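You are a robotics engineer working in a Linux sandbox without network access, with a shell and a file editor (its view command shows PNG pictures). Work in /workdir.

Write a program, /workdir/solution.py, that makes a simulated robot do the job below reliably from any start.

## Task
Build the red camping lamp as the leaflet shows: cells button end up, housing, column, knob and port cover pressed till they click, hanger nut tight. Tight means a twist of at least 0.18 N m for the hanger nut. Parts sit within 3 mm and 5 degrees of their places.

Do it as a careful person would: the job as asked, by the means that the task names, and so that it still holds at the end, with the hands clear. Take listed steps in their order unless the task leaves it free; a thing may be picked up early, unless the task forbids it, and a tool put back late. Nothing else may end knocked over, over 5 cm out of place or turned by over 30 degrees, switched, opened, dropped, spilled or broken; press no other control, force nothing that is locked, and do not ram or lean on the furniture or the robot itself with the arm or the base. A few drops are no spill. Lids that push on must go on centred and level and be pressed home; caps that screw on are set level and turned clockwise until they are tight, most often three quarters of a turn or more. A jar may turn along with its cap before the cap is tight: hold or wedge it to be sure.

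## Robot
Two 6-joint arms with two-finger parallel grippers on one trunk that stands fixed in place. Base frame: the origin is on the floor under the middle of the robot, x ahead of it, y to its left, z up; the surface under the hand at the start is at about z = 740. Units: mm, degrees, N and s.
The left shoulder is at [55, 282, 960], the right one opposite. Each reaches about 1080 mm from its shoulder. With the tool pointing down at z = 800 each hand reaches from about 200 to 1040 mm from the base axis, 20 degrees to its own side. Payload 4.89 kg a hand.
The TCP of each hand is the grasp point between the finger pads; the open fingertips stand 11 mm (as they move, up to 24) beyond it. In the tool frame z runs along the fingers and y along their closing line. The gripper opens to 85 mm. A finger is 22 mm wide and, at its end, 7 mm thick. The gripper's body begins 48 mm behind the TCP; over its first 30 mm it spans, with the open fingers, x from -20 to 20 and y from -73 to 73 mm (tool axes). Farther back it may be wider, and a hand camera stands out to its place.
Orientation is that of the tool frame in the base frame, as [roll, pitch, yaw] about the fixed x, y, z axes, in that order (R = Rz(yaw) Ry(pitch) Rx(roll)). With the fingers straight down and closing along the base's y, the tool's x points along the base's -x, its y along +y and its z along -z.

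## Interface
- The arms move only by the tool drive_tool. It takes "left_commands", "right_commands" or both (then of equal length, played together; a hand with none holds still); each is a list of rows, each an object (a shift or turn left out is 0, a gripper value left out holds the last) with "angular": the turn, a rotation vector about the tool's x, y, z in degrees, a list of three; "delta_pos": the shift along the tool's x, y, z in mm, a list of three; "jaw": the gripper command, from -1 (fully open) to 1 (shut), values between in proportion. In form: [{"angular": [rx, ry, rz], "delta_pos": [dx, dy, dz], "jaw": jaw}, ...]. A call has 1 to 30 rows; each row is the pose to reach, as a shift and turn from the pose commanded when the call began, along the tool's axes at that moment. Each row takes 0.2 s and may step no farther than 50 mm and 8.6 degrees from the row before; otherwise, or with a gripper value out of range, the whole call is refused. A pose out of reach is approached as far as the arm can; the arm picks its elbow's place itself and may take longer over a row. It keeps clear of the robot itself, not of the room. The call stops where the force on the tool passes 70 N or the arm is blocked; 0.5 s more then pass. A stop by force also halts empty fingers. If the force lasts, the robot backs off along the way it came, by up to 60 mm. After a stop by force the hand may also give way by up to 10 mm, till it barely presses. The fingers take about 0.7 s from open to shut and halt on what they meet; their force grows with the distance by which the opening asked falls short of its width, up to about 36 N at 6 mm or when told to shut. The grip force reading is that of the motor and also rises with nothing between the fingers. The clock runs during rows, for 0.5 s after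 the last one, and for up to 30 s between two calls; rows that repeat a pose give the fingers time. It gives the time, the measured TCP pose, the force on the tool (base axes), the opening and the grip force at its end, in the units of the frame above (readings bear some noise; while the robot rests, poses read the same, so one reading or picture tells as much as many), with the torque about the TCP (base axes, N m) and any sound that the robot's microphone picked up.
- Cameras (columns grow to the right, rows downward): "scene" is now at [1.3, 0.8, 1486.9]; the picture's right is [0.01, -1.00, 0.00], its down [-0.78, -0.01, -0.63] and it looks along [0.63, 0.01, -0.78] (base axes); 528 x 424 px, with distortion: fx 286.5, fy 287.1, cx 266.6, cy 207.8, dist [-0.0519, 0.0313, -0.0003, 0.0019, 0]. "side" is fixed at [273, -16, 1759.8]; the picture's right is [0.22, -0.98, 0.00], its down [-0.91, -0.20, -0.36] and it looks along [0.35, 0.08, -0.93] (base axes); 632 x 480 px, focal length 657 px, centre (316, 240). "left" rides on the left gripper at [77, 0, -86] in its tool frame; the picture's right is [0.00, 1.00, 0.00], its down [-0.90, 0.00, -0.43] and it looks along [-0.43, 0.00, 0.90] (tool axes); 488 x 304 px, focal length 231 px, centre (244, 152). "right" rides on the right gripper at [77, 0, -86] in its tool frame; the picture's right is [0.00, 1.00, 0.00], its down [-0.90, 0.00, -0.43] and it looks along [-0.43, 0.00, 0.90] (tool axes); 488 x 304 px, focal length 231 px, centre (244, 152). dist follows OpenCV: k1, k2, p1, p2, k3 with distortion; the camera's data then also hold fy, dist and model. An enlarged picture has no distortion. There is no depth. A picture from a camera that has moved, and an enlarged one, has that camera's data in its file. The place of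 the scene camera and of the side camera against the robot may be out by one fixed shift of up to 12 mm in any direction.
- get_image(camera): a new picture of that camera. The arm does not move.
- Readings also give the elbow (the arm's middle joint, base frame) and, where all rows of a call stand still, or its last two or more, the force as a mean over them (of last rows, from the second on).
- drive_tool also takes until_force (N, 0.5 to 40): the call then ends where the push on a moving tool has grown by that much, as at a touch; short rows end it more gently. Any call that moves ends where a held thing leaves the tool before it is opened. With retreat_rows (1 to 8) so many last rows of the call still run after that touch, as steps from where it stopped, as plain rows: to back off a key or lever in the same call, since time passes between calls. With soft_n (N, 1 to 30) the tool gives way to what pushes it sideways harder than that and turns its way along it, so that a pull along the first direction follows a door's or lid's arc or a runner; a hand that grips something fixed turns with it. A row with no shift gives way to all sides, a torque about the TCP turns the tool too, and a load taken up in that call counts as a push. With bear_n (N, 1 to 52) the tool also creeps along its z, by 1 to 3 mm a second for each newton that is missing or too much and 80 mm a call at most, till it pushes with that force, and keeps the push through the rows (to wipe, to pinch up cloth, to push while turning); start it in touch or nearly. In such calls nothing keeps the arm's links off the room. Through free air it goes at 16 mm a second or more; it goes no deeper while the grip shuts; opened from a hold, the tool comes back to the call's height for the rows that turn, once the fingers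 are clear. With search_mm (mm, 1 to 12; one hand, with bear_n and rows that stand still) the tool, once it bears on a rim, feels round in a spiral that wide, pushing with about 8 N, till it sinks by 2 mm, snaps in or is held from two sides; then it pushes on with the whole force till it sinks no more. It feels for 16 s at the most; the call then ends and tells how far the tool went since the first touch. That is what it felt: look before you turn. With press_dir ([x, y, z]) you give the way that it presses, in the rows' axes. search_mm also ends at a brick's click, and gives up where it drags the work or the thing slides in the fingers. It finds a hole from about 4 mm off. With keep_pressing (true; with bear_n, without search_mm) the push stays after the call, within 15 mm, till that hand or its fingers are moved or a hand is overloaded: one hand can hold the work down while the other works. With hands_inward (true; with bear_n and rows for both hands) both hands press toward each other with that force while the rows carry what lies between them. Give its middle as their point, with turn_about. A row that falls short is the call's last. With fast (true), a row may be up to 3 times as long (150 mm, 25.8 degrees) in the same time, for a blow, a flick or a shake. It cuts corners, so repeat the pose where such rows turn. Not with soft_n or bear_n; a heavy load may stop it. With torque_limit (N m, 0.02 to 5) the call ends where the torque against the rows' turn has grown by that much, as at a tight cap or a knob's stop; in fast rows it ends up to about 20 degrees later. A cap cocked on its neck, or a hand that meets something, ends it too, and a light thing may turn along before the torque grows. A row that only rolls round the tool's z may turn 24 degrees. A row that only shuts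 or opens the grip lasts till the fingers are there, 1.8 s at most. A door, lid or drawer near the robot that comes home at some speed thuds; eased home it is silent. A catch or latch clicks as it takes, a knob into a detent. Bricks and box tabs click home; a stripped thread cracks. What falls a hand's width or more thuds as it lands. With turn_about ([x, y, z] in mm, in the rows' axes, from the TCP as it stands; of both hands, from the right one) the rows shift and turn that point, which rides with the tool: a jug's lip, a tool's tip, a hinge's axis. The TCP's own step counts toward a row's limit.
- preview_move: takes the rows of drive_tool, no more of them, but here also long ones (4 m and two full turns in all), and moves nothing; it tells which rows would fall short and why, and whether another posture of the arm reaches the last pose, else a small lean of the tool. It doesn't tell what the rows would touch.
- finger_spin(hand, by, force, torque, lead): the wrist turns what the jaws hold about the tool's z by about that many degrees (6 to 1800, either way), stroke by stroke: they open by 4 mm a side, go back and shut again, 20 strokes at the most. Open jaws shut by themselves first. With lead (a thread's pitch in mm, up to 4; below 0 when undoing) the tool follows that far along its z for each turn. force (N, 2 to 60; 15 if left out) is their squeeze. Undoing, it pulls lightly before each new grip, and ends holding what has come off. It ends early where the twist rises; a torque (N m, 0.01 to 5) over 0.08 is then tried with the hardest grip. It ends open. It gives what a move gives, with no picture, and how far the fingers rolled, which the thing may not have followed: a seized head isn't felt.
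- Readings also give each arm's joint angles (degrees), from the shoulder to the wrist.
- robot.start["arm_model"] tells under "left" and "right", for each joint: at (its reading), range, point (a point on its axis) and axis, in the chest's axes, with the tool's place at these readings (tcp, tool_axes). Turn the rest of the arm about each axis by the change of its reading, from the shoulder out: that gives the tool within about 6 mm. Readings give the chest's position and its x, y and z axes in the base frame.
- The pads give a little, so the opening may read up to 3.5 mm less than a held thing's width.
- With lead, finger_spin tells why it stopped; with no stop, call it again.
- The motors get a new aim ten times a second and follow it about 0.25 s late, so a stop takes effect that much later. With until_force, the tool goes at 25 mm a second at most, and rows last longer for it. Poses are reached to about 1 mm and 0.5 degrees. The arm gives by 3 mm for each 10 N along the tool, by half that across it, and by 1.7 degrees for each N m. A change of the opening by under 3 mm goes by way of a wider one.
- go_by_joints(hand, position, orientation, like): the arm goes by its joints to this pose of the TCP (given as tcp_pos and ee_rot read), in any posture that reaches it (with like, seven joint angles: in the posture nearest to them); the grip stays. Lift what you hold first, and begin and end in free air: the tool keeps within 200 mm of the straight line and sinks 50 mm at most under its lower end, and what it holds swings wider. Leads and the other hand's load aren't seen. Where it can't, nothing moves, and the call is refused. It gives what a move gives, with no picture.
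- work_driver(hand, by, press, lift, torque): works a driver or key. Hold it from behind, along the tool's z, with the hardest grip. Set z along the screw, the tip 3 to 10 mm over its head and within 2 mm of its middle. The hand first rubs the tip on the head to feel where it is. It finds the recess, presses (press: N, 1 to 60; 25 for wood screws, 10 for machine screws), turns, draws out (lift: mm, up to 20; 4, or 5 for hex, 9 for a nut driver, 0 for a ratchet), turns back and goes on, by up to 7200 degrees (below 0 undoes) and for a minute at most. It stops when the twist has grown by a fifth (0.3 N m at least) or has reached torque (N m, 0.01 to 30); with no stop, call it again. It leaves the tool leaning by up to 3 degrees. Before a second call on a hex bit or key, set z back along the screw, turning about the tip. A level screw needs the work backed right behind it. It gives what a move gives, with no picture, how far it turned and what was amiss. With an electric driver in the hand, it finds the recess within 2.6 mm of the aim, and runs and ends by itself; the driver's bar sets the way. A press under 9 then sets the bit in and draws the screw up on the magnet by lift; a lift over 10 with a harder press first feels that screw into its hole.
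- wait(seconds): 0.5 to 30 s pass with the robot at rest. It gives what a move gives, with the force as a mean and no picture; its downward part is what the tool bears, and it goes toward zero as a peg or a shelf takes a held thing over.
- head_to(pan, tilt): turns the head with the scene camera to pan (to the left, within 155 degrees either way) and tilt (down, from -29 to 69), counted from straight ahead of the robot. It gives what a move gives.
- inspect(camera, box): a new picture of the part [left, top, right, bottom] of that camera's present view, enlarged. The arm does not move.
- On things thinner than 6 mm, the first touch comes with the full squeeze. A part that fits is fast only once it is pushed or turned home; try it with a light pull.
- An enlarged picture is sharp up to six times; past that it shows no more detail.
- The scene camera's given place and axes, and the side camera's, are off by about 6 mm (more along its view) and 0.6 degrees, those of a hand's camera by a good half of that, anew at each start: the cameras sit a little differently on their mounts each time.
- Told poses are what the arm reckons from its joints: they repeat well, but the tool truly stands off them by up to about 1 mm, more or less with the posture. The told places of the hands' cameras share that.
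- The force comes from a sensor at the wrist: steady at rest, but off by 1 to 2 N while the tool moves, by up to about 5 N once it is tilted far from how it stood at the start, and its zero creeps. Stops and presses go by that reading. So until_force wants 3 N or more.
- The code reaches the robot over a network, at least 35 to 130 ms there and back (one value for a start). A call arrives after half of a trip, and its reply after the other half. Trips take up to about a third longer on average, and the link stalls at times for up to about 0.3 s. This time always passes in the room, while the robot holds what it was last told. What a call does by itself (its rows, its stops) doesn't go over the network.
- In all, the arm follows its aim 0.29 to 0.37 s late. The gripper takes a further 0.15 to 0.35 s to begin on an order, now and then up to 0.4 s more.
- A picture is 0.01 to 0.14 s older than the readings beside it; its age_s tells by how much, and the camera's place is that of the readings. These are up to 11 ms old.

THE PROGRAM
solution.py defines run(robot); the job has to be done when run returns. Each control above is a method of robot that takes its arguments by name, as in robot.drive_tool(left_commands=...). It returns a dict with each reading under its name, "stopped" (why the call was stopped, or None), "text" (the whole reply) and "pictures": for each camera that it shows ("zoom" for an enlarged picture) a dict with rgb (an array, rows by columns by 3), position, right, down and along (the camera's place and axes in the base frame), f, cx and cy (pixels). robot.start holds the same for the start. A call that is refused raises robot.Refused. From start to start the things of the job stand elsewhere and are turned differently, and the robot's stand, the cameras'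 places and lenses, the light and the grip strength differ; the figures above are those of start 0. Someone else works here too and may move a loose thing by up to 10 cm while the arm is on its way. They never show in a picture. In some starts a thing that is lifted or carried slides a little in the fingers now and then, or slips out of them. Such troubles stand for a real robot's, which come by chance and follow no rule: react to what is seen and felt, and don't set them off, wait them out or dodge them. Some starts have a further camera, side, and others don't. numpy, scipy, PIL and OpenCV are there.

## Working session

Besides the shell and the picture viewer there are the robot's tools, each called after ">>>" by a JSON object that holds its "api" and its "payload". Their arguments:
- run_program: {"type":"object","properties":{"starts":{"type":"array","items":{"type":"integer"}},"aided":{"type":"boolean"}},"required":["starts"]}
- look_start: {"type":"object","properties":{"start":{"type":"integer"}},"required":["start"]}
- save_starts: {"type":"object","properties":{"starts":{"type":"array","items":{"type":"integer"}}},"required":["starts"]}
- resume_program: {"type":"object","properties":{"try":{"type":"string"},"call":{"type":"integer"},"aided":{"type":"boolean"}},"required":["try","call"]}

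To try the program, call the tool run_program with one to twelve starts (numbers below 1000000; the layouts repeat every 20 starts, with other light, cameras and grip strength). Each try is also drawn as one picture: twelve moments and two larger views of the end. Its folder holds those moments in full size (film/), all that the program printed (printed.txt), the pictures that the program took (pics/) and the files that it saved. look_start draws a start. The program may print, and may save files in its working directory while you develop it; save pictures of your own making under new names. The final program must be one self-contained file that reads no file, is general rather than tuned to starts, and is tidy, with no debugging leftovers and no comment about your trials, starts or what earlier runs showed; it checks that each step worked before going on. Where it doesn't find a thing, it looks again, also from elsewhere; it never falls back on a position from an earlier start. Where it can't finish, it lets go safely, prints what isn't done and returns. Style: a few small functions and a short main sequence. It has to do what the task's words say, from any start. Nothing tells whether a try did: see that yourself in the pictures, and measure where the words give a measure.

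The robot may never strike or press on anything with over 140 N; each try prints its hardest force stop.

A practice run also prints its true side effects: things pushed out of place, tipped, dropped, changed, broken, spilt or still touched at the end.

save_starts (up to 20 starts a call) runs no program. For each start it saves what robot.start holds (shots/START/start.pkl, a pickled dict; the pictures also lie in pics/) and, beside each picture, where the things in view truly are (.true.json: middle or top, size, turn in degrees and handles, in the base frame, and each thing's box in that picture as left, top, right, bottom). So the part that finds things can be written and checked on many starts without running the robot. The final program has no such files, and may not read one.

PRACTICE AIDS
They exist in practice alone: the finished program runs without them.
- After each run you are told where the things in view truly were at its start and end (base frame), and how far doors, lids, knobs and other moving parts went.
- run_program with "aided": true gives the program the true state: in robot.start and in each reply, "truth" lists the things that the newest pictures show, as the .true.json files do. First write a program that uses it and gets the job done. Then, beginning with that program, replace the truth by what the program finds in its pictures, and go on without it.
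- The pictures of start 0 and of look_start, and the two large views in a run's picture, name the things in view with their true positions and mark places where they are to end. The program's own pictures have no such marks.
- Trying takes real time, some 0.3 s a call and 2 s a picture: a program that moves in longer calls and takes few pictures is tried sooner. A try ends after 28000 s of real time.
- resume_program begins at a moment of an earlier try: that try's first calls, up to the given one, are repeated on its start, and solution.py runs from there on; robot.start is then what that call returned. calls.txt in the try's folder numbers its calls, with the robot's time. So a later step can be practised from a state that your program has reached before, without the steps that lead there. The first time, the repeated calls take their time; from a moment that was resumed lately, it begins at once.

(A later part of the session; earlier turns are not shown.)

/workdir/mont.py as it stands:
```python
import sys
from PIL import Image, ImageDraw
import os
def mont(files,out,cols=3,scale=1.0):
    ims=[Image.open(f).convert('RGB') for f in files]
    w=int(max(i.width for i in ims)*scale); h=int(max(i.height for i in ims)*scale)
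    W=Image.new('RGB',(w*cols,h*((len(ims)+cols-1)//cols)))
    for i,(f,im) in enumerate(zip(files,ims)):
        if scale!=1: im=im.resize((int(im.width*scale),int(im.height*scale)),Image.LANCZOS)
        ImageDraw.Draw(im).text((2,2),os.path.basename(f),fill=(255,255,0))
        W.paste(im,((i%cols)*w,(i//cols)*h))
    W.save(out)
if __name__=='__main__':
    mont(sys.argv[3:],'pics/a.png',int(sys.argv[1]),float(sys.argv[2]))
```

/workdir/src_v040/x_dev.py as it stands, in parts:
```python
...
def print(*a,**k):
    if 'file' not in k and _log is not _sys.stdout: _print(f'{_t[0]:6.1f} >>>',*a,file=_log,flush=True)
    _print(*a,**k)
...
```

View /workdir/pics/a.png

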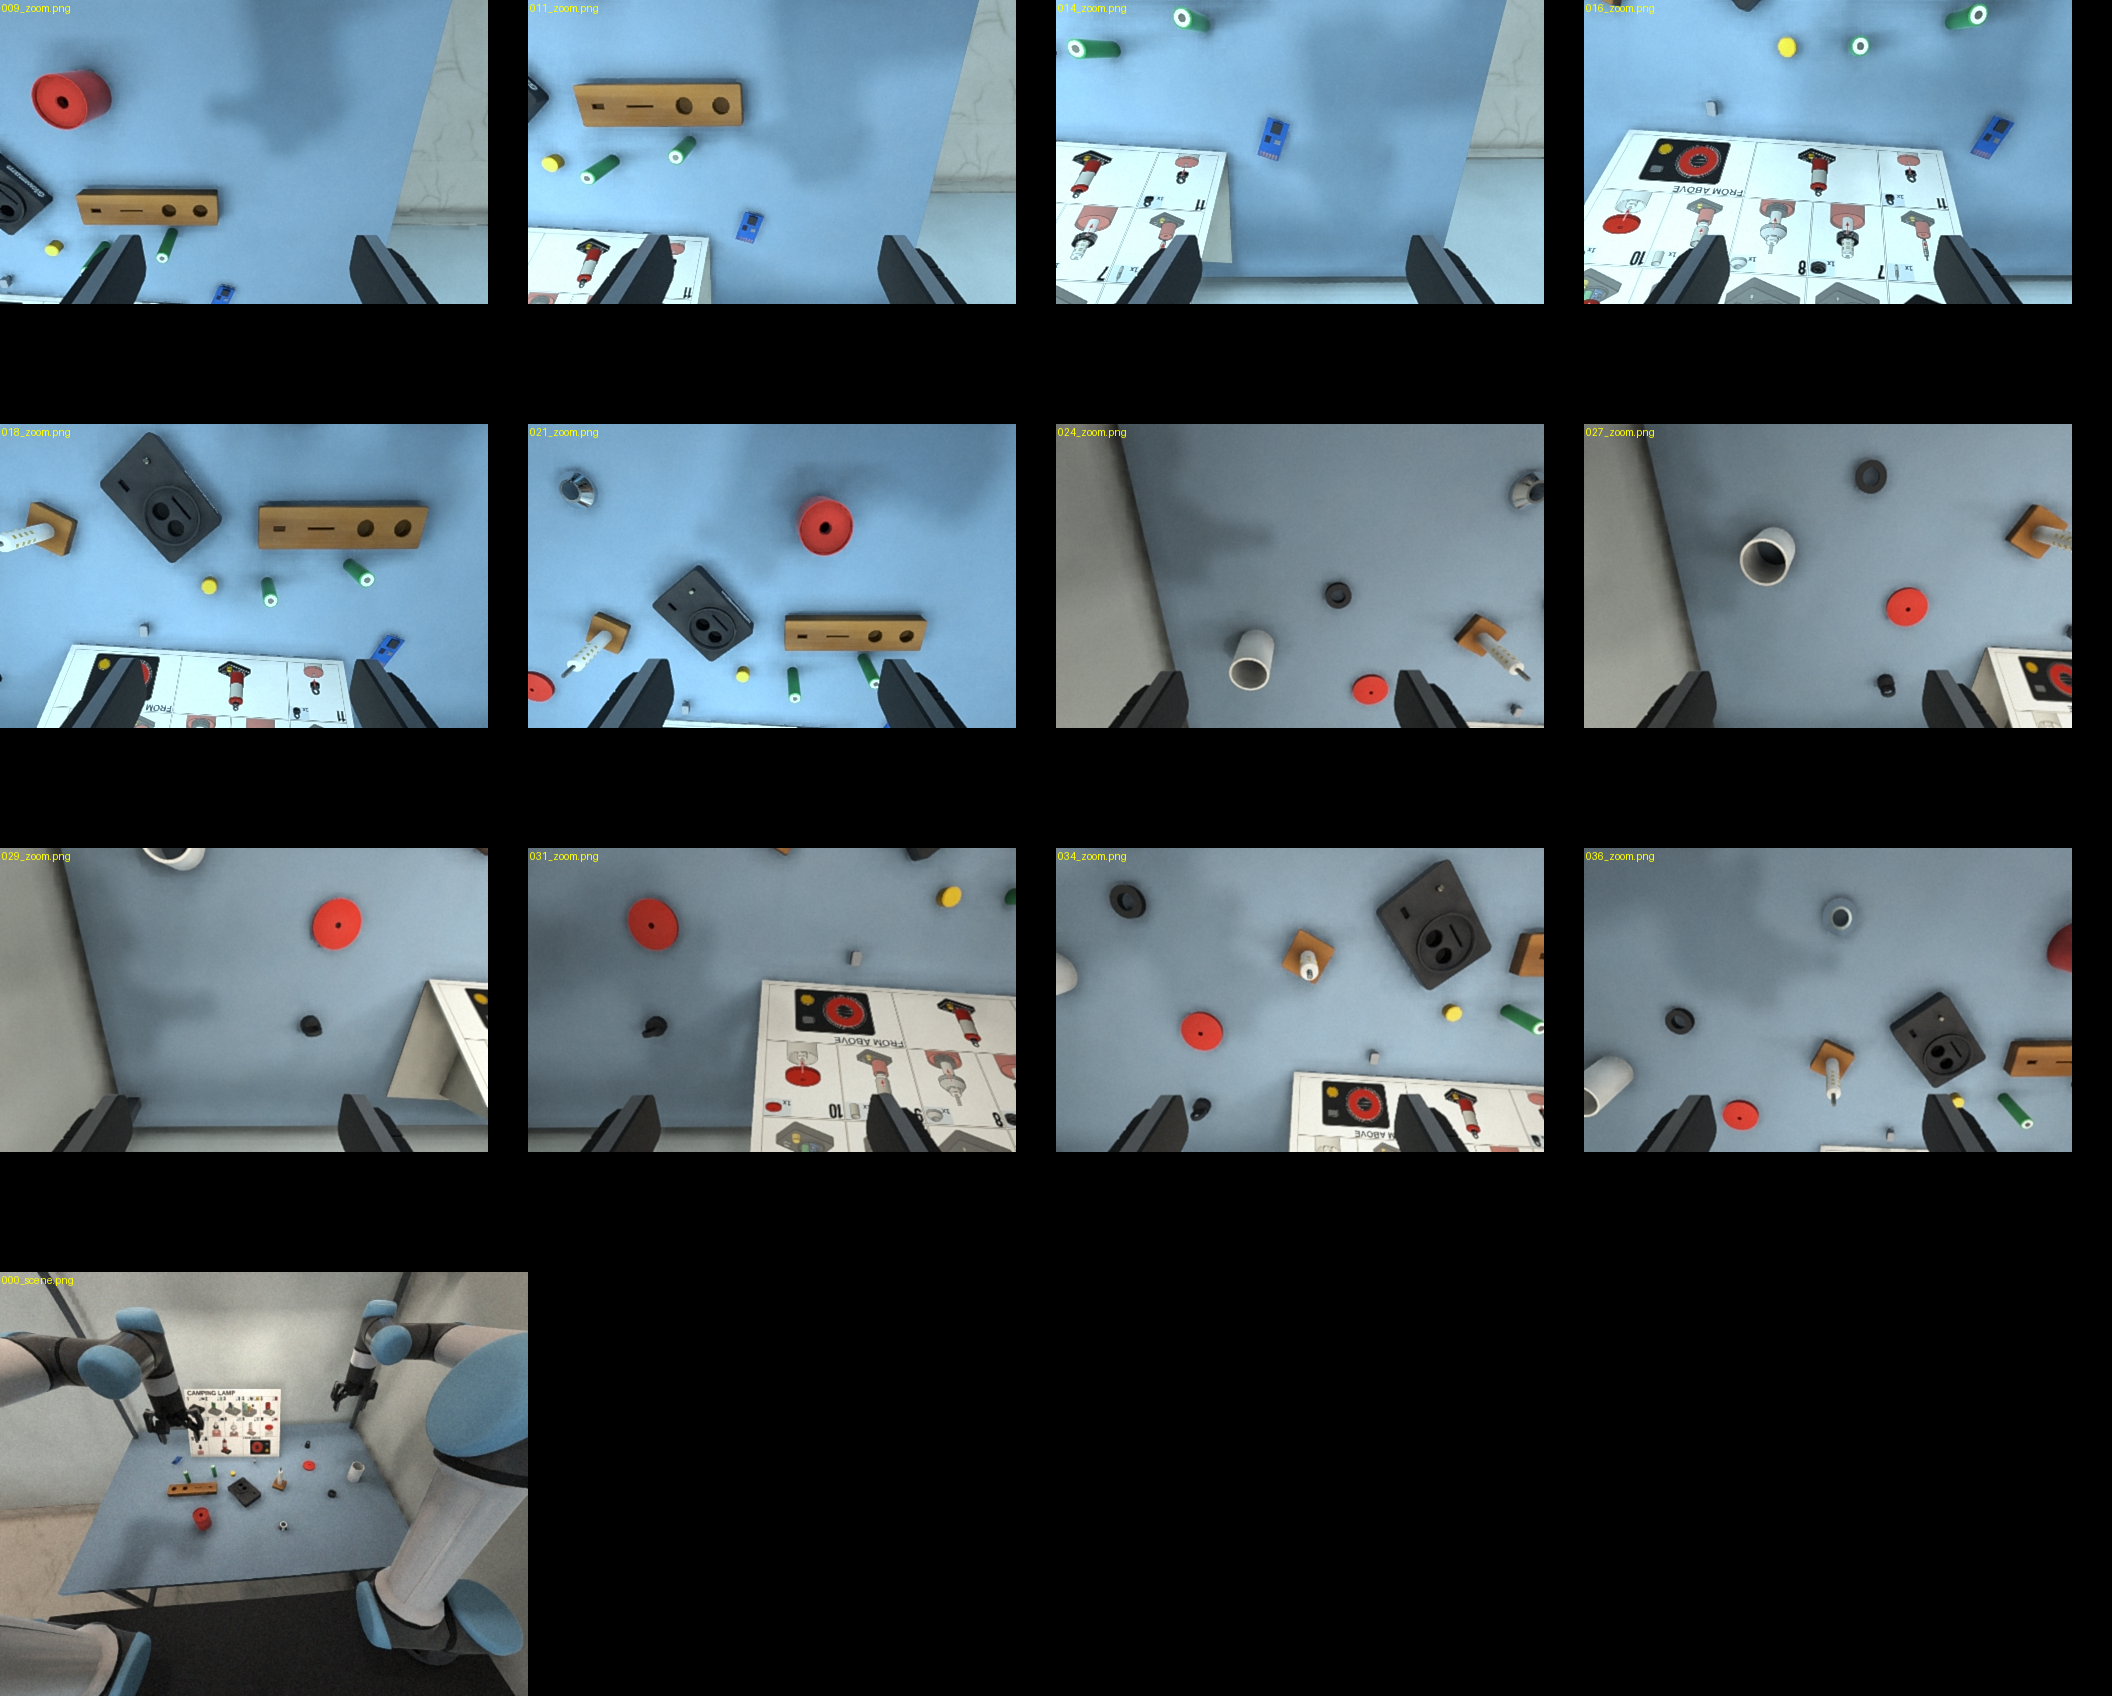

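```bash
cd /workdir && cat src/c_see.py
```

```text
# ---------------------------------------------------------------- measuring in pictures

class View:
    """A picture, the pose of its camera, and the shapes (with poses) that stand in its way."""

    def __init__(self, picture, camera, blockers=()):
        self.camera, self.blockers, self.clear = camera, list(blockers), None
        self.rgb = picture["rgb"].astype(np.float32)
        self.smooth = cv2.GaussianBlur(self.rgb, (0, 0), 0.8)
        self.size = np.array(self.rgb.shape[1::-1])
        self.focal, self.centre = picture["f"], np.array([picture["cx"], picture["cy"]]) - 0.5

    def project(self, points, frame=np.eye(4)):
        local = apply(inv(self.camera) @ frame, points)
        return local[..., :2] / local[..., 2:].clip(1) * self.focal + self.centre

    def scale(self, point):
        """Pixels for each mm at this point."""
        return self.focal / apply(inv(self.camera), point)[2]

    def on_level(self, pixels, height):
        """The points at this height that show in these pixels."""
        eye, rays = self.camera[:3, 3], (pixels - self.centre) / self.focal @ self.camera[:3, :2].T + self.camera[:3, 2]
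        return eye + rays * (height - eye[2]) / rays[..., 2:]

    def covered(self, groups, at=np.eye(4), margin=0):
        """The mask of the pixels that these groups of points enclose."""
        mask = np.zeros(self.size[::-1], np.uint8)
        for points in groups:
            outline = cv2.convexHull((self.project(points, at).clip(-9e3, 9e3) * 8).astype(np.int32))
            cv2.fillConvexPoly(mask, outline, 1, shift=3)
            if margin:
                cv2.polylines(mask, [outline], True, 1, round(2 * margin), shift=3)
        return mask

    def silhouette(self, shape, at, margin=0):
        return self.covered(map(np.vstack, shape.solids), at, margin)

    def table_points(self):
        bare = cv2.erode((self.colours < 0).astype(np.uint8), np.ones((13, 13)))
        return self.on_level(4 * np.argwhere(bare[::4, ::4])[:, ::-1], TABLE)

    def begin_search(self, table, blockers=()):
        """Clears the pixels between these points of the table, except for the blockers'."""
        ahead = table[apply(inv(self.camera), table)[:, 2] > 100]
        self.clear = self.covered([ahead] if len(ahead) else [])
        for blocker in (*self.blockers, *blockers):
            self.block(*blocker)

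    def block(self, shape, at):
        self.clear &= ~self.silhouette(shape, at, 3)

    @cached_property
    def colours(self):
        """For each pixel the index of its colour, or -1 for the table and the pale fringes of warm colours."""
        red, green, blue = np.log(self.smooth + 4).transpose(2, 0, 1)
        tones = np.dstack([blue - red, green - (red + blue) / 2, green])
        table = (np.abs(tones - (0.21, 0.02, 5.0)) < (0.14, 0.05, 0.6)).all(2)
        usual = np.median(tones[table], axis=0) if table.any() else np.array([0.2, 0.02, 5.0])
        table &= (np.abs(tones - usual) < (0.06, 0.04, 0.5)).all(2)
        blurred = cv2.blur(np.dstack([(tones - usual) * table[..., None], table]).astype(np.float32), (41, 41))
        tones -= usual + blurred[..., :3] / (blurred[..., 3:] + 0.02)
        plain = ((tones > (-0.07, -0.06, -0.36)) & (tones < (0.12, 0.06, 0.2))).all(2)
        misfit = [(((tones - tone) * (1, 2.5, 0.6)) ** 2).sum(2) for tone in COLOURS.values()]
        index = np.argmin(misfit, axis=0)
        warm = cv2.dilate(np.isin(index, WARM).astype(np.uint8), np.ones((5, 5))) > 0
        return np.where(plain | warm & (index == PALE), -1, index)

    def showing(self, colours):
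        wanted = np.array([name in colours for name in COLOURS] + [False], np.uint8)
        return wanted[self.colours] & self.clear

    def edges(self, shape, at):
        """The shape's edge points that show in the picture, their pixels and the normals there."""
        eye = self.camera[:3, 3]
        step = 4 / self.scale(apply(at, shape.corners.mean(0)))
        points, ways = shape.edges(apply(inv(at), eye), step)
        pixels = self.project(points, at)
        seen = ((pixels > 4) & (pixels < self.size - 5)).all(1)
        for blocker, frame in self.blockers:
            seen &= ~blocker.hides(apply(inv(frame) @ at, points), apply(inv(frame), eye), 0.4)
        normals = (self.project(points + 0.1 * ways, at) - pixels)[:, ::-1] * [1, -1]
        normals /= norm(normals, axis=1, keepdims=True) + 1e-9
        return points[seen], pixels[seen], normals[seen]

    def find_edges(self, pixels, normals, reach):
        """How far along each normal the picture has an edge, and how strong that is."""
        offsets = np.arange(-reach - 2, reach + 2.1, 0.5)
        lines = pixels[:, None] + offsets[:, None] * normals[:, None]
        aside = (normals[:, ::-1] * [1.5, -1.5])[:, None]
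        profile = sum(sampled(self.smooth, lines + side * aside) for side in (-1, 0, 1)) / 3
        slope = norm(profile[:, 4:] - profile[:, :-4], axis=2) / 2
        before, here, after, offsets = slope[:, :-2], slope[:, 1:-1], slope[:, 2:], offsets[3:-3]
        merit = ((here >= before) & (here > after)) * np.sqrt(here) * np.exp(-(offsets / reach) ** 2)
        best = np.arange(len(pixels)), merit.argmax(1)
        bend = np.minimum(before - 2 * here + after, -1e-6)
        return (offsets + 0.25 * (before - after) / bend)[best], here[best] * (merit[best] > 0)


def sampled(image, pixels):
    return cv2.remap(image, pixels.astype(np.float32), None, cv2.INTER_LINEAR,
                     borderMode=cv2.BORDER_REPLICATE)


def varied(at, pivot, change):
    """The pose after a shift and turn along the pivot frame's axes."""
    return pivot @ pose(change[:3], change[3:]) @ inv(pivot) @ at


def grid(x=(0,), y=(0,), z=(0,), rx=(0,), ry=(0,), rz=(0,)):
    """All changes of a pose that are made of these shifts and turns."""
    return np.array(list(product(x, y, z, rx, ry, rz)), float)


def coarse_fits(view, shape, at, pivot, changes, blur):
    """Of these changes of the pose, a few unlike ones that lay the shape's edges best on the picture's."""
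    points, _, normals = view.edges(shape, at)
    if len(points) < 10:
        return [np.zeros(6)]
    points, normals = (part[::len(part) // 150 + 1] for part in (points, normals))
    sigma = max(1.0, blur * view.scale(apply(at, points.mean(0))))
    image = cv2.GaussianBlur(view.rgb, (0, 0), sigma)
    turns = Rotation.from_rotvec(changes[:, 3:], degrees=True).as_matrix()
    pixels = view.project(apply(inv(pivot) @ at, points) @ turns.transpose(0, 2, 1) + changes[:, None, :3], pivot)
    slope = norm(sampled(image, pixels + sigma * normals) - sampled(image, pixels - sigma * normals), axis=2)
    scores, peaks = np.minimum(slope, 30).sum(1), []
    fair = scores >= 0.85 * scores.max()
    while fair.any() and len(peaks) < 3:
        peaks.append(np.where(fair, scores, -1).argmax())
        fair &= norm(pixels - pixels[peaks[-1]], axis=2).mean(1) > 4 * sigma
    return changes[peaks]


Fit = namedtuple("Fit", "at share merit")


def fit(view, shape, at, pivot, spread, change=None, reaches=(1.5, 1.0, 0.6, 0.4, 0.3)):
    """Lays the shape's edges on the picture's. The spread tells how far the pose may be off,
    along and about the pivot's axes. Gives the pose, the share of edge points that were found,
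    and by how many those outnumber the others."""
    spread = np.maximum(spread, 1e-3)
    change = np.zeros(6) if change is None else change.copy()
    for reach in reaches:
        now = varied(at, pivot, change)
        points, pixels, normals = view.edges(shape, now)
        if len(points) < 10:
            return Fit(at, 0.0, -np.inf)
        scale = view.scale(apply(now, points.mean(0)))
        found, strength = view.find_edges(pixels, normals, max(2, round(reach * scale)))
        rates = np.array([((view.project(points, varied(at, pivot, change + 0.01 * axis)) - pixels)
                           * normals).sum(1) / 0.01 for axis in np.eye(6)]).T
        trust = np.clip((strength - 2) / 8, 0, 1) * min(1, 30 / len(points)) / (0.3 + 0.03 * scale) ** 2
        step = np.zeros(6)
        for _ in range(6):
            weights = trust / (1 + ((found - rates @ step) / max(0.6, reach * scale / 3)) ** 2)
            prior = 1 / (spread ** 2 + ((change + step) / 3) ** 2)
            step = np.linalg.solve(rates.T @ (rates * weights[:, None]) + np.diag(prior),
                                   rates.T @ (found * weights) - prior * change)
        change += step
    met = (np.abs(found - rates @ step) < max(1.0, 0.25 * scale)) & (strength > 2.5)
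    return Fit(varied(at, pivot, change), met.mean(), (2 * met - 1).sum())


def search(view, shape, at, pivot, spread, changes, blur=0.55, **options):
    """The best fit that starts from one of these changes of the pose."""
    fits = [fit(view, shape, at, pivot, spread, change, **options)
            for change in coarse_fits(view, shape, at, pivot, changes, blur)]
    return max(fits, key=lambda found: found.merit)


# ---------------------------------------------------------------- finding things

def matches(view, thing):
    """For each patch of the thing's colours and each way it may rest: the rest's odds and a pose."""
    mask = cv2.morphologyEx(view.showing(thing.colours), cv2.MORPH_CLOSE, np.ones((5, 5)))
    for outline in cv2.findContours(mask, cv2.RETR_EXTERNAL, cv2.CHAIN_APPROX_SIMPLE)[0]:
        if cv2.contourArea(outline) < 20:
            continue
        patch = cv2.drawContours(np.zeros_like(mask), [outline], 0, 1, -1) & view.clear
        for odds, poses in thing.ways_to_rest():
            overlap, at = best(covering(view, thing.shape, at, patch) for at in poses)
            if overlap > 0.3:
                yield odds, at


def covering(view, shape, at, patch):
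    """Slides the shape over the table till it covers the patch. Gives their overlap and the pose."""
    def middle(mask):
        moments = cv2.moments(mask, True)
        return view.on_level(np.array([moments["m10"], moments["m01"]]) / max(1, moments["m00"]), height)

    height = TABLE + min(30, np.ptp(apply(at, shape.corners)[:, 2]) / 2)
    aim = middle(patch)
    at = pose((*aim[:2], 0)) @ at
    for _ in range(4):
        mask = view.silhouette(shape, at) & view.clear
        overlap = cv2.countNonZero(mask & patch) / max(1, cv2.countNonZero(mask | patch))
        shift = aim - middle(mask)
        if overlap < 0.1 or norm(shift) < 1.5:
            break
        at = pose(shift) @ at
    return overlap, at


def likeness(views, masks, shape, at):
    """How well the masks fill the shape's silhouettes and stay out of a band round them, up to 1.
    Being hidden, or in few views, counts a little against it."""
    counts = [(0, 40, 0, 0, 40)]
    for view, mask in zip(views, masks):
        whole = view.silhouette(shape, at)
        if cv2.countNonZero(whole):
            band = view.silhouette(shape, at, 6 * view.scale(at[:3, 3])) & view.clear & ~whole
            areas = whole & mask, whole & view.clear, whole, band & mask, band
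            counts.append([cv2.countNonZero(area) for area in areas])
    filled, shown, whole, spilt, band = np.sum(counts, axis=0)
    return filled / (0.8 * shown + 0.2 * whole + 0.5 * whole / max(1, len(counts) - 1)) - spilt / band


def climb(rate, shape, at, axes):
    """Shifts and turns the shape along these of the six axes while its rating grows. Gives the rating and the pose."""
    score, step = rate(at), shape.size / 6
    while step > 1:
        pivot = pose(apply(at, shape.corners).mean(0))
        changes = np.diag([step] * 3 + [150 * step / shape.size] * 3)[axes]
        rival, moved = best((rate(moved), moved) for moved in (varied(at, pivot, c) for c in (*changes, *-changes)))
        score, at, step = (rival, moved, step) if rival > score else (score, at, step / 2)
    return score, at


def find(views, thing):
    """The rating and the pose on the table, or None, in which the thing fits its colours in all views best."""
    rate = partial(likeness, views, [view.showing(thing.colours) for view in views], thing.shape)
    guesses = [match for view in views for match in matches(view, thing)]
    guesses += [] if thing.at is None else [(1.6, thing.at)]
    guesses.sort(key=lambda guess: -guess[0] * rate(guess[1]))
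    climbed = [(odds, *climb(rate, thing.shape, at, [0, 1, 5])) for odds, at in guesses[:4]]
    return best([(0.2, None)] + [(odds * score, at) for odds, score, at in climbed])


def claim(views, thing, reach=None):
    """Tells whether the thing is found, within this reach of its last pose. If so, its pixels leave the search."""
    thing.rating, at = find(views, thing)
    if at is None or reach and apart(at, thing.at)[0] > reach:
        return False
    thing.at = at
    for view in views:
        view.block(thing.shape, at)
    return True


def hot_spots(views, masks, table, blur):
    """The points over the table on which the masks of the most views agree."""
    low, high = table.min(0), table.max(0)
    points = np.moveaxis(np.mgrid[low[0]:high[0]:6, low[1]:high[1]:6, TABLE + 6:TABLE + 200:6], 0, -1)
    votes = sum(sampled(np.pad(cv2.GaussianBlur(mask - np.float32(0.1) * view.clear, (0, 0), blur), 1),
                        view.project(points.reshape(len(points), -1, 3)) + 1) for view, mask in zip(views, masks))
    return points.reshape(-1, 3)[votes.ravel().argsort()[-500:]]


def find_astray(views, part, table, lamp):
    """The rating and the pose, on the lamp or on something low, in which the part fits its colour best."""
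    def rated(at):
        corners = apply(at, shape.corners[::3])
        off_lamp = lamp.shape.distance(apply(inv(lamp.at), corners)).min()
        afloat = min(off_lamp - 10, corners[:, 2].min() - TABLE - 25)
        return likeness(views, masks, shape, at) - max(0, -off_lamp - 2, afloat) / 50, at

    shape, chance, middle = part.shape, np.random.default_rng(0), pose(part.shape.corners.mean(0))
    masks = [cv2.morphologyEx(view.showing(part.colours[:1]), cv2.MORPH_OPEN, np.ones((3, 3))) for view in views]
    guesses = [rated(pose(spot, chance.uniform(-180, 180, 3)) @ inv(middle))
               for spot in hot_spots(views, masks, table, shape.size / 10)]
    for step in np.geomspace(0.2, 0.01, 14):
        guesses = sorted(guesses, key=lambda guess: guess[0])[-round(3 + 100 * step):]
        changes = chance.normal(0, step, (len(guesses), 8, 6)) * np.repeat([shape.size, 200], 3)
        guesses = [best([guess] + [rated(varied(guess[1], guess[1] @ middle, change)) for change in tries])
                   for guess, tries in zip(guesses, changes)]
    return best(guesses)


def settle(view, shape, at, reach, yaw):
    """Fits a shape that rests on the table within so many mm and degrees of this pose."""
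    pivot = pose(apply(at, shape.corners).mean(0))
    step = max(0.7, reach / 10)
    shifts = np.arange(-reach, reach + 0.1, step)
    changes = grid(shifts, shifts, rz=np.unique(np.linspace(-yaw, yaw, 5)))
    found = search(view, shape, at, pivot, (reach, reach, 0.2, 0, 0, yaw), changes, 0.6 * step,
                   reaches=(2 * step, step, 0.6, 0.4, 0.3))
    return found if abs(found.at[2, 3] - at[2, 3]) < 4 else Fit(at, 0.0, -np.inf)


def recognise(view, thing):
    """Of all ways in which the thing may rest near its expected place, the one that fits best."""
    place, fits = pose((*thing.middle[:2], 0)), []
    for odds, poses in thing.ways_to_rest():
        reach = 8 if abs(poses[0][2, 2]) > 0.9 else max(8, thing.shape.size / 7)
        fits += [(odds, settle(view, thing.shape, place @ at, reach, 6 * (len(poses) > 1))) for at in poses]
    return best((odds * found.merit, found) for odds, found in fits)[1]
```

```bash
cd /workdir && cat src/b_parts.py && cat runs/041_start309/printed.txt && ls runs/041_start309/pics | head -80
```

```text
# ---------------------------------------------------------------- the things on the table
# Each shape has its origin under its middle and z up, as it stands in the finished lamp.

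AXIS = -18.0
ROUND = 15
THREAD, PITCH, TIGHT = 5.7, 1.0, 0.18  # the nut's way down, the way for each turn, and the twist in N m
LEAFLET = Shape([(oblong(420, 193, 0), oblong(420, 4, 265))])
CELL_STAND = Shape([block(200, 50, 0, 21)])
COLUMN_STAND = Shape([block(50, 50, 0, 15)])
BASE = Shape([block(120, 86, 3, 25, rounding=7), cylinder(2.9, 25, 35, x=40, y=-20, corners=16)],
             [circle(33.5, 32, AXIS), circle(9.65, 25, AXIS - 12.5, 7), circle(9.65, 25, AXIS + 12.5, 7),
              oblong(30.7, 2.6, 25, AXIS, -14.4), oblong(12.7, 5.15, 25, 40, 20)])
CELL = Shape([cylinder(9.15, 0.5, 64.3)], [circle(7.3, 65), circle(3.7, 65.5)])
BOARD = Shape([block(30, 1.8, 0, 56), block(14, 9.8, 39, 53)],
              [upright(oblong(8, 10, 2.9, -7, 28)), upright(oblong(7, 6, 2.9, 6.5, 28))]
              + [upright(oblong(2.4, 7.4, 0.95, x, 4)) for x in np.arange(-11, 12, 4.4)])
COVER = Shape([block(11.8, 4.4, 0.8, 7, rounding=1), block(18, 12, 8, 16, rounding=2.6)],
              [oblong(10.2, 2.8, 0), *block(16, 10, 7, 17, rounding=1.6)])
KNOB = Shape([cylinder(10.5, 0, 14.5)], [circle(9, 16), circle(3.2, 0)])
HOUSING = Shape([cylinder(29, 1.2, 65)], [circle(25.9, 0), circle(27.8, 0), circle(27.6, 65)])
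COLUMN = Shape([cylinder(5.9, 0, 9), cylinder(8.95, 9, 84.2), cylinder(2.9, 84.2, 104.5, corners=16)],
               [circle(8.2, 85)])
RING = Shape([cylinder(18, 0, 12)], [circle(9.75, 0), circle(18, 2.1), circle(18, 9.9), circle(9.75, 12)])
CONE = Shape([cylinder(21, 0, 8), cylinder(21, 8, 19, 12.5)], [circle(9.8, 0), circle(9.8, 19)])
DIFFUSER = Shape([cylinder(26, 0, 74)], [circle(23.4, 0), circle(23.4, 74)])
HOOD = Shape([cylinder(29, 0, 8), cylinder(29, 8, 12, 10)], [circle(4.6, 0), circle(3.7, 12)])
NUT = Shape([cylinder(14.05, 0, 12, corners=12), [upright(line) for line in cylinder(12, -3, 3, y=25.5)]],
            [upright(circle(8, side, y=25.5)) for side in (-3, 3)])

# Blueness, greenness and brightness, as logarithms against the table's.
COLOURS = {"dark": (-0.15, -0.02, -1.1), "pale": (-0.2, -0.01, -0.05), "green": (0.05, 0.4, -0.3),
           "blue": (0.55, -0.03, -0.4), "red": (-1.2, -0.45, -0.9), "yellow": (-1.3, 0.4, 0.1),
           "brown": (-1.0, 0.03, -0.5)}
PALE, WARM = 1, (4, 5, 6)

# How a thing may rest: its turn from upright, and how high over the table.
STANDS, OVERTURNED, LIES = ((0, 0, 0), 0), ((180, 0, 0), 0), ((90, 0, 0), 0)
ON_EDGE, ON_SLANT, IN_STAND = ((0, 90, 0), 0), ((128, 0, 0), 0), ((0, 0, 0), 7)
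ON_CHIP, ON_EYE = ((-84, 0, 0), 0), ((113, 0, 0), 0)


@dataclass(eq=False)
class Thing:
    name: str
    shape: Shape
    colours: tuple
    symmetry: int  # the least turn about its z after which it looks the same
    rests: tuple  # the likeliest first
    at: np.ndarray = field(default=None, init=False)
    rating: float = field(default=0.0, init=False)  # how well it showed there in the last survey

    @property
    def corners(self):
        return apply(self.at, self.shape.corners)

    @property
    def middle(self):
        return (self.corners.min(0) + self.corners.max(0)) / 2

    def ways_to_rest(self):
        """For each rest, its odds and its poses at all yaws, with the middle over the origin."""
        for turn, height in self.rests:
            points = apply(pose(turn=turn), self.shape.points)
            low, high = points.min(0), points.max(0)
            rest = pose((*-(low + high)[:2] / 2, TABLE + height - min(0, low[2])), turn)
            odds = 1.3 if (turn, height) == self.rests[0] else 1
            yield odds, [at @ rest for at in yaws(15, self.symmetry if abs(rest[2, 2]) > 0.9 else 360)]


@dataclass(eq=False)
class Part(Thing):
    seat: tuple  # where its origin belongs on the base
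    entry: float  # how far over its seat it first meets the lamp
    grip: float  # how far over its origin the fingertips hold it for mounting
    clicks: bool = False
    touched: bool = False
    sought_at: np.ndarray = None  # where a hand has set out for it and not got it
    astray: bool = False  # it has fallen on or against something

    @property
    def turns(self):
        """The turns about its z in which it can be gripped and mounted."""
        return yaws(ROUND if self.shape is NUT else self.symmetry)


def parts_in_order():
    """The parts in the order of the leaflet."""
    tumbles = (STANDS, OVERTURNED, LIES)
    return [
        Part("first cell", CELL, ("green",), ROUND, tumbles, (AXIS - 12.5, 7, 5.5), 19.5, 48),
        Part("second cell", CELL, ("green",), ROUND, tumbles, (AXIS + 12.5, 7, 5.5), 19.5, 48),
        Part("board", BOARD, ("blue",), 360, (ON_CHIP, ON_EDGE), (AXIS, -14.4, 9.5), 15.5, 40),
        Part("port cover", COVER, ("pale", "dark"), 180, (*tumbles, ON_EDGE), (40, 20, 19), 6, 10, clicks=True),
        Part("knob", KNOB, ("yellow",), ROUND, tumbles, (40, -20, 26), 10, 8, clicks=True),
        Part("housing", HOUSING, ("red",), ROUND, tumbles, (AXIS, 0, 26.3), 48, 42, clicks=True),
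        Part("column", COLUMN, ("pale",), ROUND, (IN_STAND, STANDS, LIES), (AXIS, 0, 77.3), 9, 58, clicks=True),
        Part("ring", RING, ("dark",), ROUND, (STANDS, LIES), (AXIS, 0, 86.2), 96, 4),
        Part("cone", CONE, ("pale", "dark"), ROUND, (STANDS, OVERTURNED, ON_SLANT), (AXIS, 0, 98.2), 84, 2),
        Part("diffuser", DIFFUSER, ("pale", "dark"), ROUND, (STANDS, LIES), (AXIS, 0, 86.2), 96, 52),
        Part("hood", HOOD, ("red",), ROUND, tumbles, (AXIS, 0, 161), 21, 2),
        Part("nut", NUT, ("dark",), 180, (STANDS, LIES, ON_EDGE, ON_EYE), (AXIS, 0, 178.8), 4, 3),
    ]

Mishap: the leaflet, the lamp or the board isn't found.
Mishap: no hand can get at the board.
Mishap: the right hand finds no free way.
Mishap: the leaflet, the lamp or the board isn't found.
Mishap: the right hand finds no free way.
Mishap: the leaflet, the lamp or the board isn't found.
Mishap: the leaflet, the lamp or the board isn't found.
Mishap: the right hand finds no free way.
Mishap: the leaflet, the lamp or the board isn't found.
Mishap: the right hand finds no free way.
Mishap: the leaflet, the lamp or the board isn't found.
Mishap: the right hand finds no free way.
Not mounted: board, port cover, knob, housing, column, ring, cone, diffuser, hood, nut
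000_left.json
000_left.png
000_right.json
000_right.png
000_scene.json
000_scene.png
000_side.json
000_side.png
002_zoom.json
002_zoom.png
003_zoom.json
003_zoom.png
006_zoom.json
006_zoom.png
007_zoom.json
007_zoom.png
009_zoom.json
009_zoom.png
011_zoom.json
011_zoom.png
014_zoom.json
014_zoom.png
016_zoom.json
016_zoom.png
018_zoom.json
018_zoom.png
021_zoom.json
021_zoom.png
024_zoom.json
024_zoom.png
027_zoom.json
027_zoom.png
029_zoom.json
029_zoom.png
031_zoom.json
031_zoom.png
034_zoom.json
034_zoom.png
036_zoom.json
036_zoom.png
040_zoom.json
040_zoom.png
043_zoom.json
043_zoom.png
051_zoom.json
051_zoom.png
053_zoom.json
053_zoom.png
054_zoom.json
054_zoom.png
064_zoom.json
064_zoom.png
066_zoom.json
066_zoom.png
074_zoom.json
074_zoom.png
076_zoom.json
076_zoom.png
077_zoom.json
077_zoom.png
086_zoom.json
086_zoom.png
089_zoom.json
089_zoom.png
091_zoom.json
091_zoom.png
093_zoom.json
093_zoom.png
096_zoom.json
096_zoom.png
098_zoom.json
098_zoom.png
1001_zoom.json
1001_zoom.png
1005_zoom.json
1005_zoom.png
1006_zoom.json
1006_zoom.png
1008_zoom.json
1008_zoom.png
```

```bash
cd /workdir && cat src/e_bench.py && cat dev/t_stray.py && cat mk.sh
```

```text
# ---------------------------------------------------------------- the table

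class Bench:
    """The two hands, and what is known of the things on the table."""

    def __init__(self, robot):
        self.hands = Hand(robot, "left"), Hand(robot, "right")
        self.leaflet = Thing("leaflet", LEAFLET, ("pale", "dark", "red"), 180, (STANDS,))
        self.lamp = Thing("base", BASE, ("dark",), 360, (STANDS,))
        self.parts, self.table = parts_in_order(), None
        # In the order of the search: what is large or plain in colour comes first, and the first cell after its twin.
        self.things = [self.leaflet, self.lamp, Thing("cell stand", CELL_STAND, ("brown",), 180, (STANDS,)),
                       *sorted(self.parts[::-1], key=lambda part: (part.shape in (CONE, COVER), -part.shape.size)),
                       Thing("column stand", COLUMN_STAND, ("brown",), 90, (STANDS,))]

    @property
    def clicked(self):
        """Whether the part that is next in turn has been heard to click."""
        return any(hand.clicked for hand in self.hands)

    def other(self, hand):
        return self.hands[hand is self.hands[0]]

    def holder(self, part):
        return next((hand for hand in self.hands if hand.part is part), None)

    def obstacles(self, *but):
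        return [(thing.shape, thing.at) for thing in self.things
                if thing.at is not None and thing not in but and not self.holder(thing)]

    def overhead(self, hand, tool, shape):
        """The tool's pose when lifted over all but the leaflet, and drawn in as far as the reach requires."""
        top = max([TABLE + 110] + [apply(at, other.corners)[:, 2].max() for other, at in self.obstacles(self.leaflet)])
        tool = raised(tool, max(0, top + 25 - apply(tool, shape.corners)[:, 2].min()))
        inward = (hand.shoulder - tool[:3, 3]) * [1, 1, 0]
        poses = [pose(inward * pull / norm(inward)) @ tool for pull in range(0, 200, 20)]
        return next(filter(hand.reaches, poses), tool)

    def travel(self, hand, goal, opening=None):
        """Goes up, across and down to the goal, well clear of everything."""
        shape, other = hand.bulk, self.other(hand)
        obstacles = self.obstacles() + [(other.bulk, other.tool)]
        start, end = self.overhead(hand, hand.tool, shape), self.overhead(hand, goal, shape)
        detours = [top_down((x, y * hand.side, max(start[2, 3], end[2, 3]))) for x, y in ((480, 150), (600, 400))]
        routes = [hand.swing(start, end)] + [hand.swing(start, via) + hand.swing(via, end) for via in detours]
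        route = cheapest(routes, lambda route: sum(
            0.05 + crowding(shape, tool, obstacles, 22) if hand.reaches(tool) else np.inf for tool in route))
        if route is None:
            raise Failed(f"the {hand.name} hand finds no free way")
        hand.move(start, *route, goal, opening=opening)

    def park(self, hand):
        if apart(hand.tool, hand.home)[0] > 20:
            self.travel(hand, hand.home)

    def visit(self, hand, goal, opening=None):
        """Travels to the goal with the other hand out of the way."""
        self.park(self.other(hand))
        self.travel(hand, goal, opening)

    def sweep(self, yaw):
        """Pictures of the whole table from high up."""
        views = []
        for hand in self.hands:
            for x, y in ((470, 385), (620, 385), (760, 385), (760, 130), (620, 130), (470, 130)):
                station = top_down((x, y * hand.side, 1040), yaw)
                if hand.reaches(station):
                    self.visit(hand, station, None if hand.part else 85)
                    views.append(hand.picture((50, 0, 438, 242)))
        return views

    def measure_table(self, views):
        """Finds how far the table goes, leaving out its far corners, where posts stand."""
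        table = np.vstack([view.table_points() for view in views])
        outward = table[:, :2] @ WALLS.T
        limits = outward.max(0) + (-5, -90, 15, -90)
        self.table = table[(outward < limits).all(1)]
        for hand in self.hands:
            hand.limits = limits

    def survey(self, views):
        """Finds the things in these pictures. Those that haven't moved claim their pixels first."""
        self.measure_table(views)
        for view in views:
            view.begin_search(self.table)
        sought = [thing for thing in self.things if not self.holder(thing)]
        unmoved = [thing for thing in sought if thing.at is not None and claim(views, thing, 20)]
        for thing in sought:
            if thing not in unmoved and not claim(views, thing):
                thing.at = None

    def trace(self, views, part):
        """Seeks a part that has fallen on or against something."""
        pieces = [(BASE, self.lamp.at, ("dark",))] + [(piece.shape, self.lamp.at @ pose(piece.seat), piece.colours)
                                                      for piece in self.parts if piece not in self.things]
        loose = [(thing.shape, thing.at, thing.colours) for thing in self.things if thing not in (part, self.lamp)]
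        alike = [(shape, at) for shape, at, colours in pieces + loose
                 if at is not None and (part.colours[0] in colours or shape is CELL and part.shape is COVER)]
        for view in views:
            view.begin_search(self.table, alike)
        rating, at = find_astray(views, part, self.table, self.lamp)
        if rating > 0.3:
            part.at, part.astray = at, True

    def examine(self, hand, thing):
        """Finds from close by how the thing rests."""
        found = recognise(hand.look(thing.corners, 14, self.obstacles(thing)), thing)
        if found.share < (0.35 if thing is self.lamp else 0.47):
            raise Failed(f"the {thing.name} is not where it was")
        thing.at = cheapest([found.at @ turn for turn in yaws(thing.symmetry)], lambda at: apart(at, thing.at)[1])

    def add(self, part):
        """Takes the part as a piece of the lamp."""
        self.things.remove(part)
        self.lamp.shape = self.lamp.shape.joined(part.shape, inv(self.lamp.at) @ part.at)
        self.lamp.colours += part.colours
        for hand in self.hands:
            hand.clicked = False

import sys,pickle,re,time,glob,os; sys.path[:0]=['/workdir','/workdir/dev']
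import solution as S, numpy as np, cv2, fake
np.set_printoptions(suppress=True,linewidth=200)
def nums(s): return [float(x) for x in re.findall(r'-?\d+\.?\d*(?:e[-+]?\d+)?',s)]
def load(run,n):
    f=f'/workdir/runs/{run}/survey{n:02d}.pkl'; d=pickle.load(open(f,'rb'))
    views=[S.View(p,c,[(S.Shape(so),a) for so,a in bl]) for p,c,bl in d['views']]
    b=S.Bench(fake.Fake(0))
    if 'things' in d: lamp=d['things']['base'][0]
    else:
        L=open(f'/workdir/runs/{run}/log.txt').read().split('\n')
        i=[k for k,l in enumerate(L) if f' survey {n} ' in l][-1]
        c=[l for l in L[i:] if 'recognise base' in l]+[l for l in L[:i] if 'recognise base' in l][::-1]
        v=nums(c[0][7:]); lamp=S.pose(v[:3],v[3:6])
    b.lamp.at=lamp
    for p in b.parts:
        if p.name==d['part']: break
        p.at=lamp@S.pose(p.seat); b.add(p)
    p.touched=True
    if 'things' not in d:
        b.survey(views); b.lamp.at=lamp; d['things']={t.name:(t.at,t.rating) for t in b.things}; pickle.dump(d,open(f,'wb'))
    things=b.things; b.things=[]; b.survey(views); b.things=things
    for t in things: t.at,t.rating=d['things'][t.name]
    tr=[t for t in (d['truth'] or {}).values()]
    tr=[t for t in tr if not(t['name']=='green cell' and t['tilt']<3 and t['foot_top_z'][0]<748)] or tr
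    return b,p,views,lamp,tr[0] if tr else None
def show(views,masks,shape,at,name,centre):
    ims=[]
    for v,m in zip(views,masks):
        u=v.project(centre).round().astype(int)
        if not(20<u[0]<468 and 20<u[1]<284): continue
        im=v.rgb.astype(np.uint8).copy(); im2=(im*.5).astype(np.uint8); im2[v.clear==0]//=4; im2[m>0]=(255,0,255)
        for c in cv2.findContours(v.silhouette(shape,at),cv2.RETR_EXTERNAL,cv2.CHAIN_APPROX_NONE)[0]: im2[c[:,0,1],c[:,0,0]]=(0,255,0)
        ims.append(np.hstack([cv2.resize(cv2.getRectSubPix(x,(110,110),tuple(map(float,u))),None,fx=1.3,fy=1.3) for x in(im,im2)]))
    ims=(ims+[ims[0]*0]*4)[:4]
    cv2.imwrite(name,np.hstack(ims)[...,::-1])
if __name__=='__main__':
  fa=S.find_astray; got=[]
  def spy(*a): got.append(fa(*a)); return got[-1]
  S.find_astray=spy
  for k,a in enumerate(sys.argv[1:]):
    run,n=a.split(':'); b,p,views,lamp,tr=load(run,int(n))
    t0=time.time(); b.trace(views,p); s,at=got[-1]; p.at=at; Li=S.inv(lamp)
    print(a,p.name,'table',round(p.rating,2),'astray',round(s,2),S.apply(Li,p.middle).round(),'tilt',np.degrees(np.arccos(at[2,2])).round(),
      tr and f"| truth {S.apply(Li,tr['centre']).round()} tilt {tr['tilt']} err {S.norm(p.middle-tr['centre']):.1f}",'cpu',round(time.time()-t0,1))
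    show(views,[v.showing(p.colours[:1]) for v in views],p.shape,at,f'/tmp/st{k}.png',tr['centre'] if tr else p.middle)
#!/bin/bash
# mk.sh final | mk.sh [experiment.py key=value ...]
if [ "$1" = final ]; then cat src/[a-g]_*.py > solution.py; else
f=${1:-/dev/null}; shift
cat src/[a-g]_*.py src/x_dev.py $f > solution.py
for kv in "$@"; do sed -i "s/__${kv%%=*}__/${kv#*=}/g" solution.py; done; fi
python3 -c "import solution"
```

```bash
cd /workdir && cat > dev/t_tone.py <<'E'
import sys,glob,json,os,re; sys.path[:0]=['/workdir','/workdir/dev']
import numpy as np, cv2
np.set_printoptions(suppress=True,linewidth=200,precision=2)
def tones(f):
    rgb=cv2.imread(f)[...,::-1].astype(np.float32); s=cv2.GaussianBlur(rgb,(0,0),.8)
    r,g,b=np.log(s+4).transpose(2,0,1); return np.dstack([b-r,g-(r+b)/2,g])
seen={}
for d in sorted(glob.glob('shots/*')):
    n=os.path.basename(d)
    for cam in ('left','right'):
        f=glob.glob(f'{d}/pics/*{cam}.png')
        if f: seen[(int(n),cam)]=f[0]
for d in sorted(glob.glob('runs/*_start*')):
    n=int(d.split('start')[1].split('_')[0])
    for cam in ('left','right'):
        f=glob.glob(f'{d}/pics/000_{cam}.png')
        if f: seen.setdefault((n,cam),f[0])
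rows=[]
for k,f in sorted(seen.items()):
    t=tones(f)[60:200,150:340].reshape(-1,3); rows.append((*k,*np.median(t,0)))
A=np.array([r[2:] for r in rows]); print(len(A)); print(np.percentile(A,[0,1,5,25,50,75,95,99,100],axis=0))
for r in rows:
    if (np.abs(np.array(r[2:])-np.median(A,0))>(0.11,0.035,0.4)).any(): print(r[:2],np.array(r[2:]))
E
python3 dev/t_tone.py; python3 mont.py 4 0.7 runs/041_start309/pics/000_left.png runs/041_start309/pics/000_right.png runs/041_start309/pics/0{09,11,14,16,18,21,24,27,29,31}_zoom.png
```

```text
288
[[ 0.09 -0.04  4.57]
 [ 0.1  -0.    4.7 ]
 [ 0.13  0.01  4.79]
 [ 0.17  0.01  4.88]
 [ 0.19  0.02  4.95]
 [ 0.22  0.03  5.  ]
 [ 0.26  0.04  5.07]
 [ 0.33  0.05  5.17]
 [ 0.5   0.07  5.21]]
(1, 'right') [0.32 0.03 4.96]
(114, 'right') [0.34 0.03 4.97]
(121, 'right') [0.33 0.05 5.  ]
(132, 'right') [ 0.31 -0.04  4.84]
(137, 'left') [0.35 0.04 5.08]
(309, 'left') [0.5  0.07 5.08]
```

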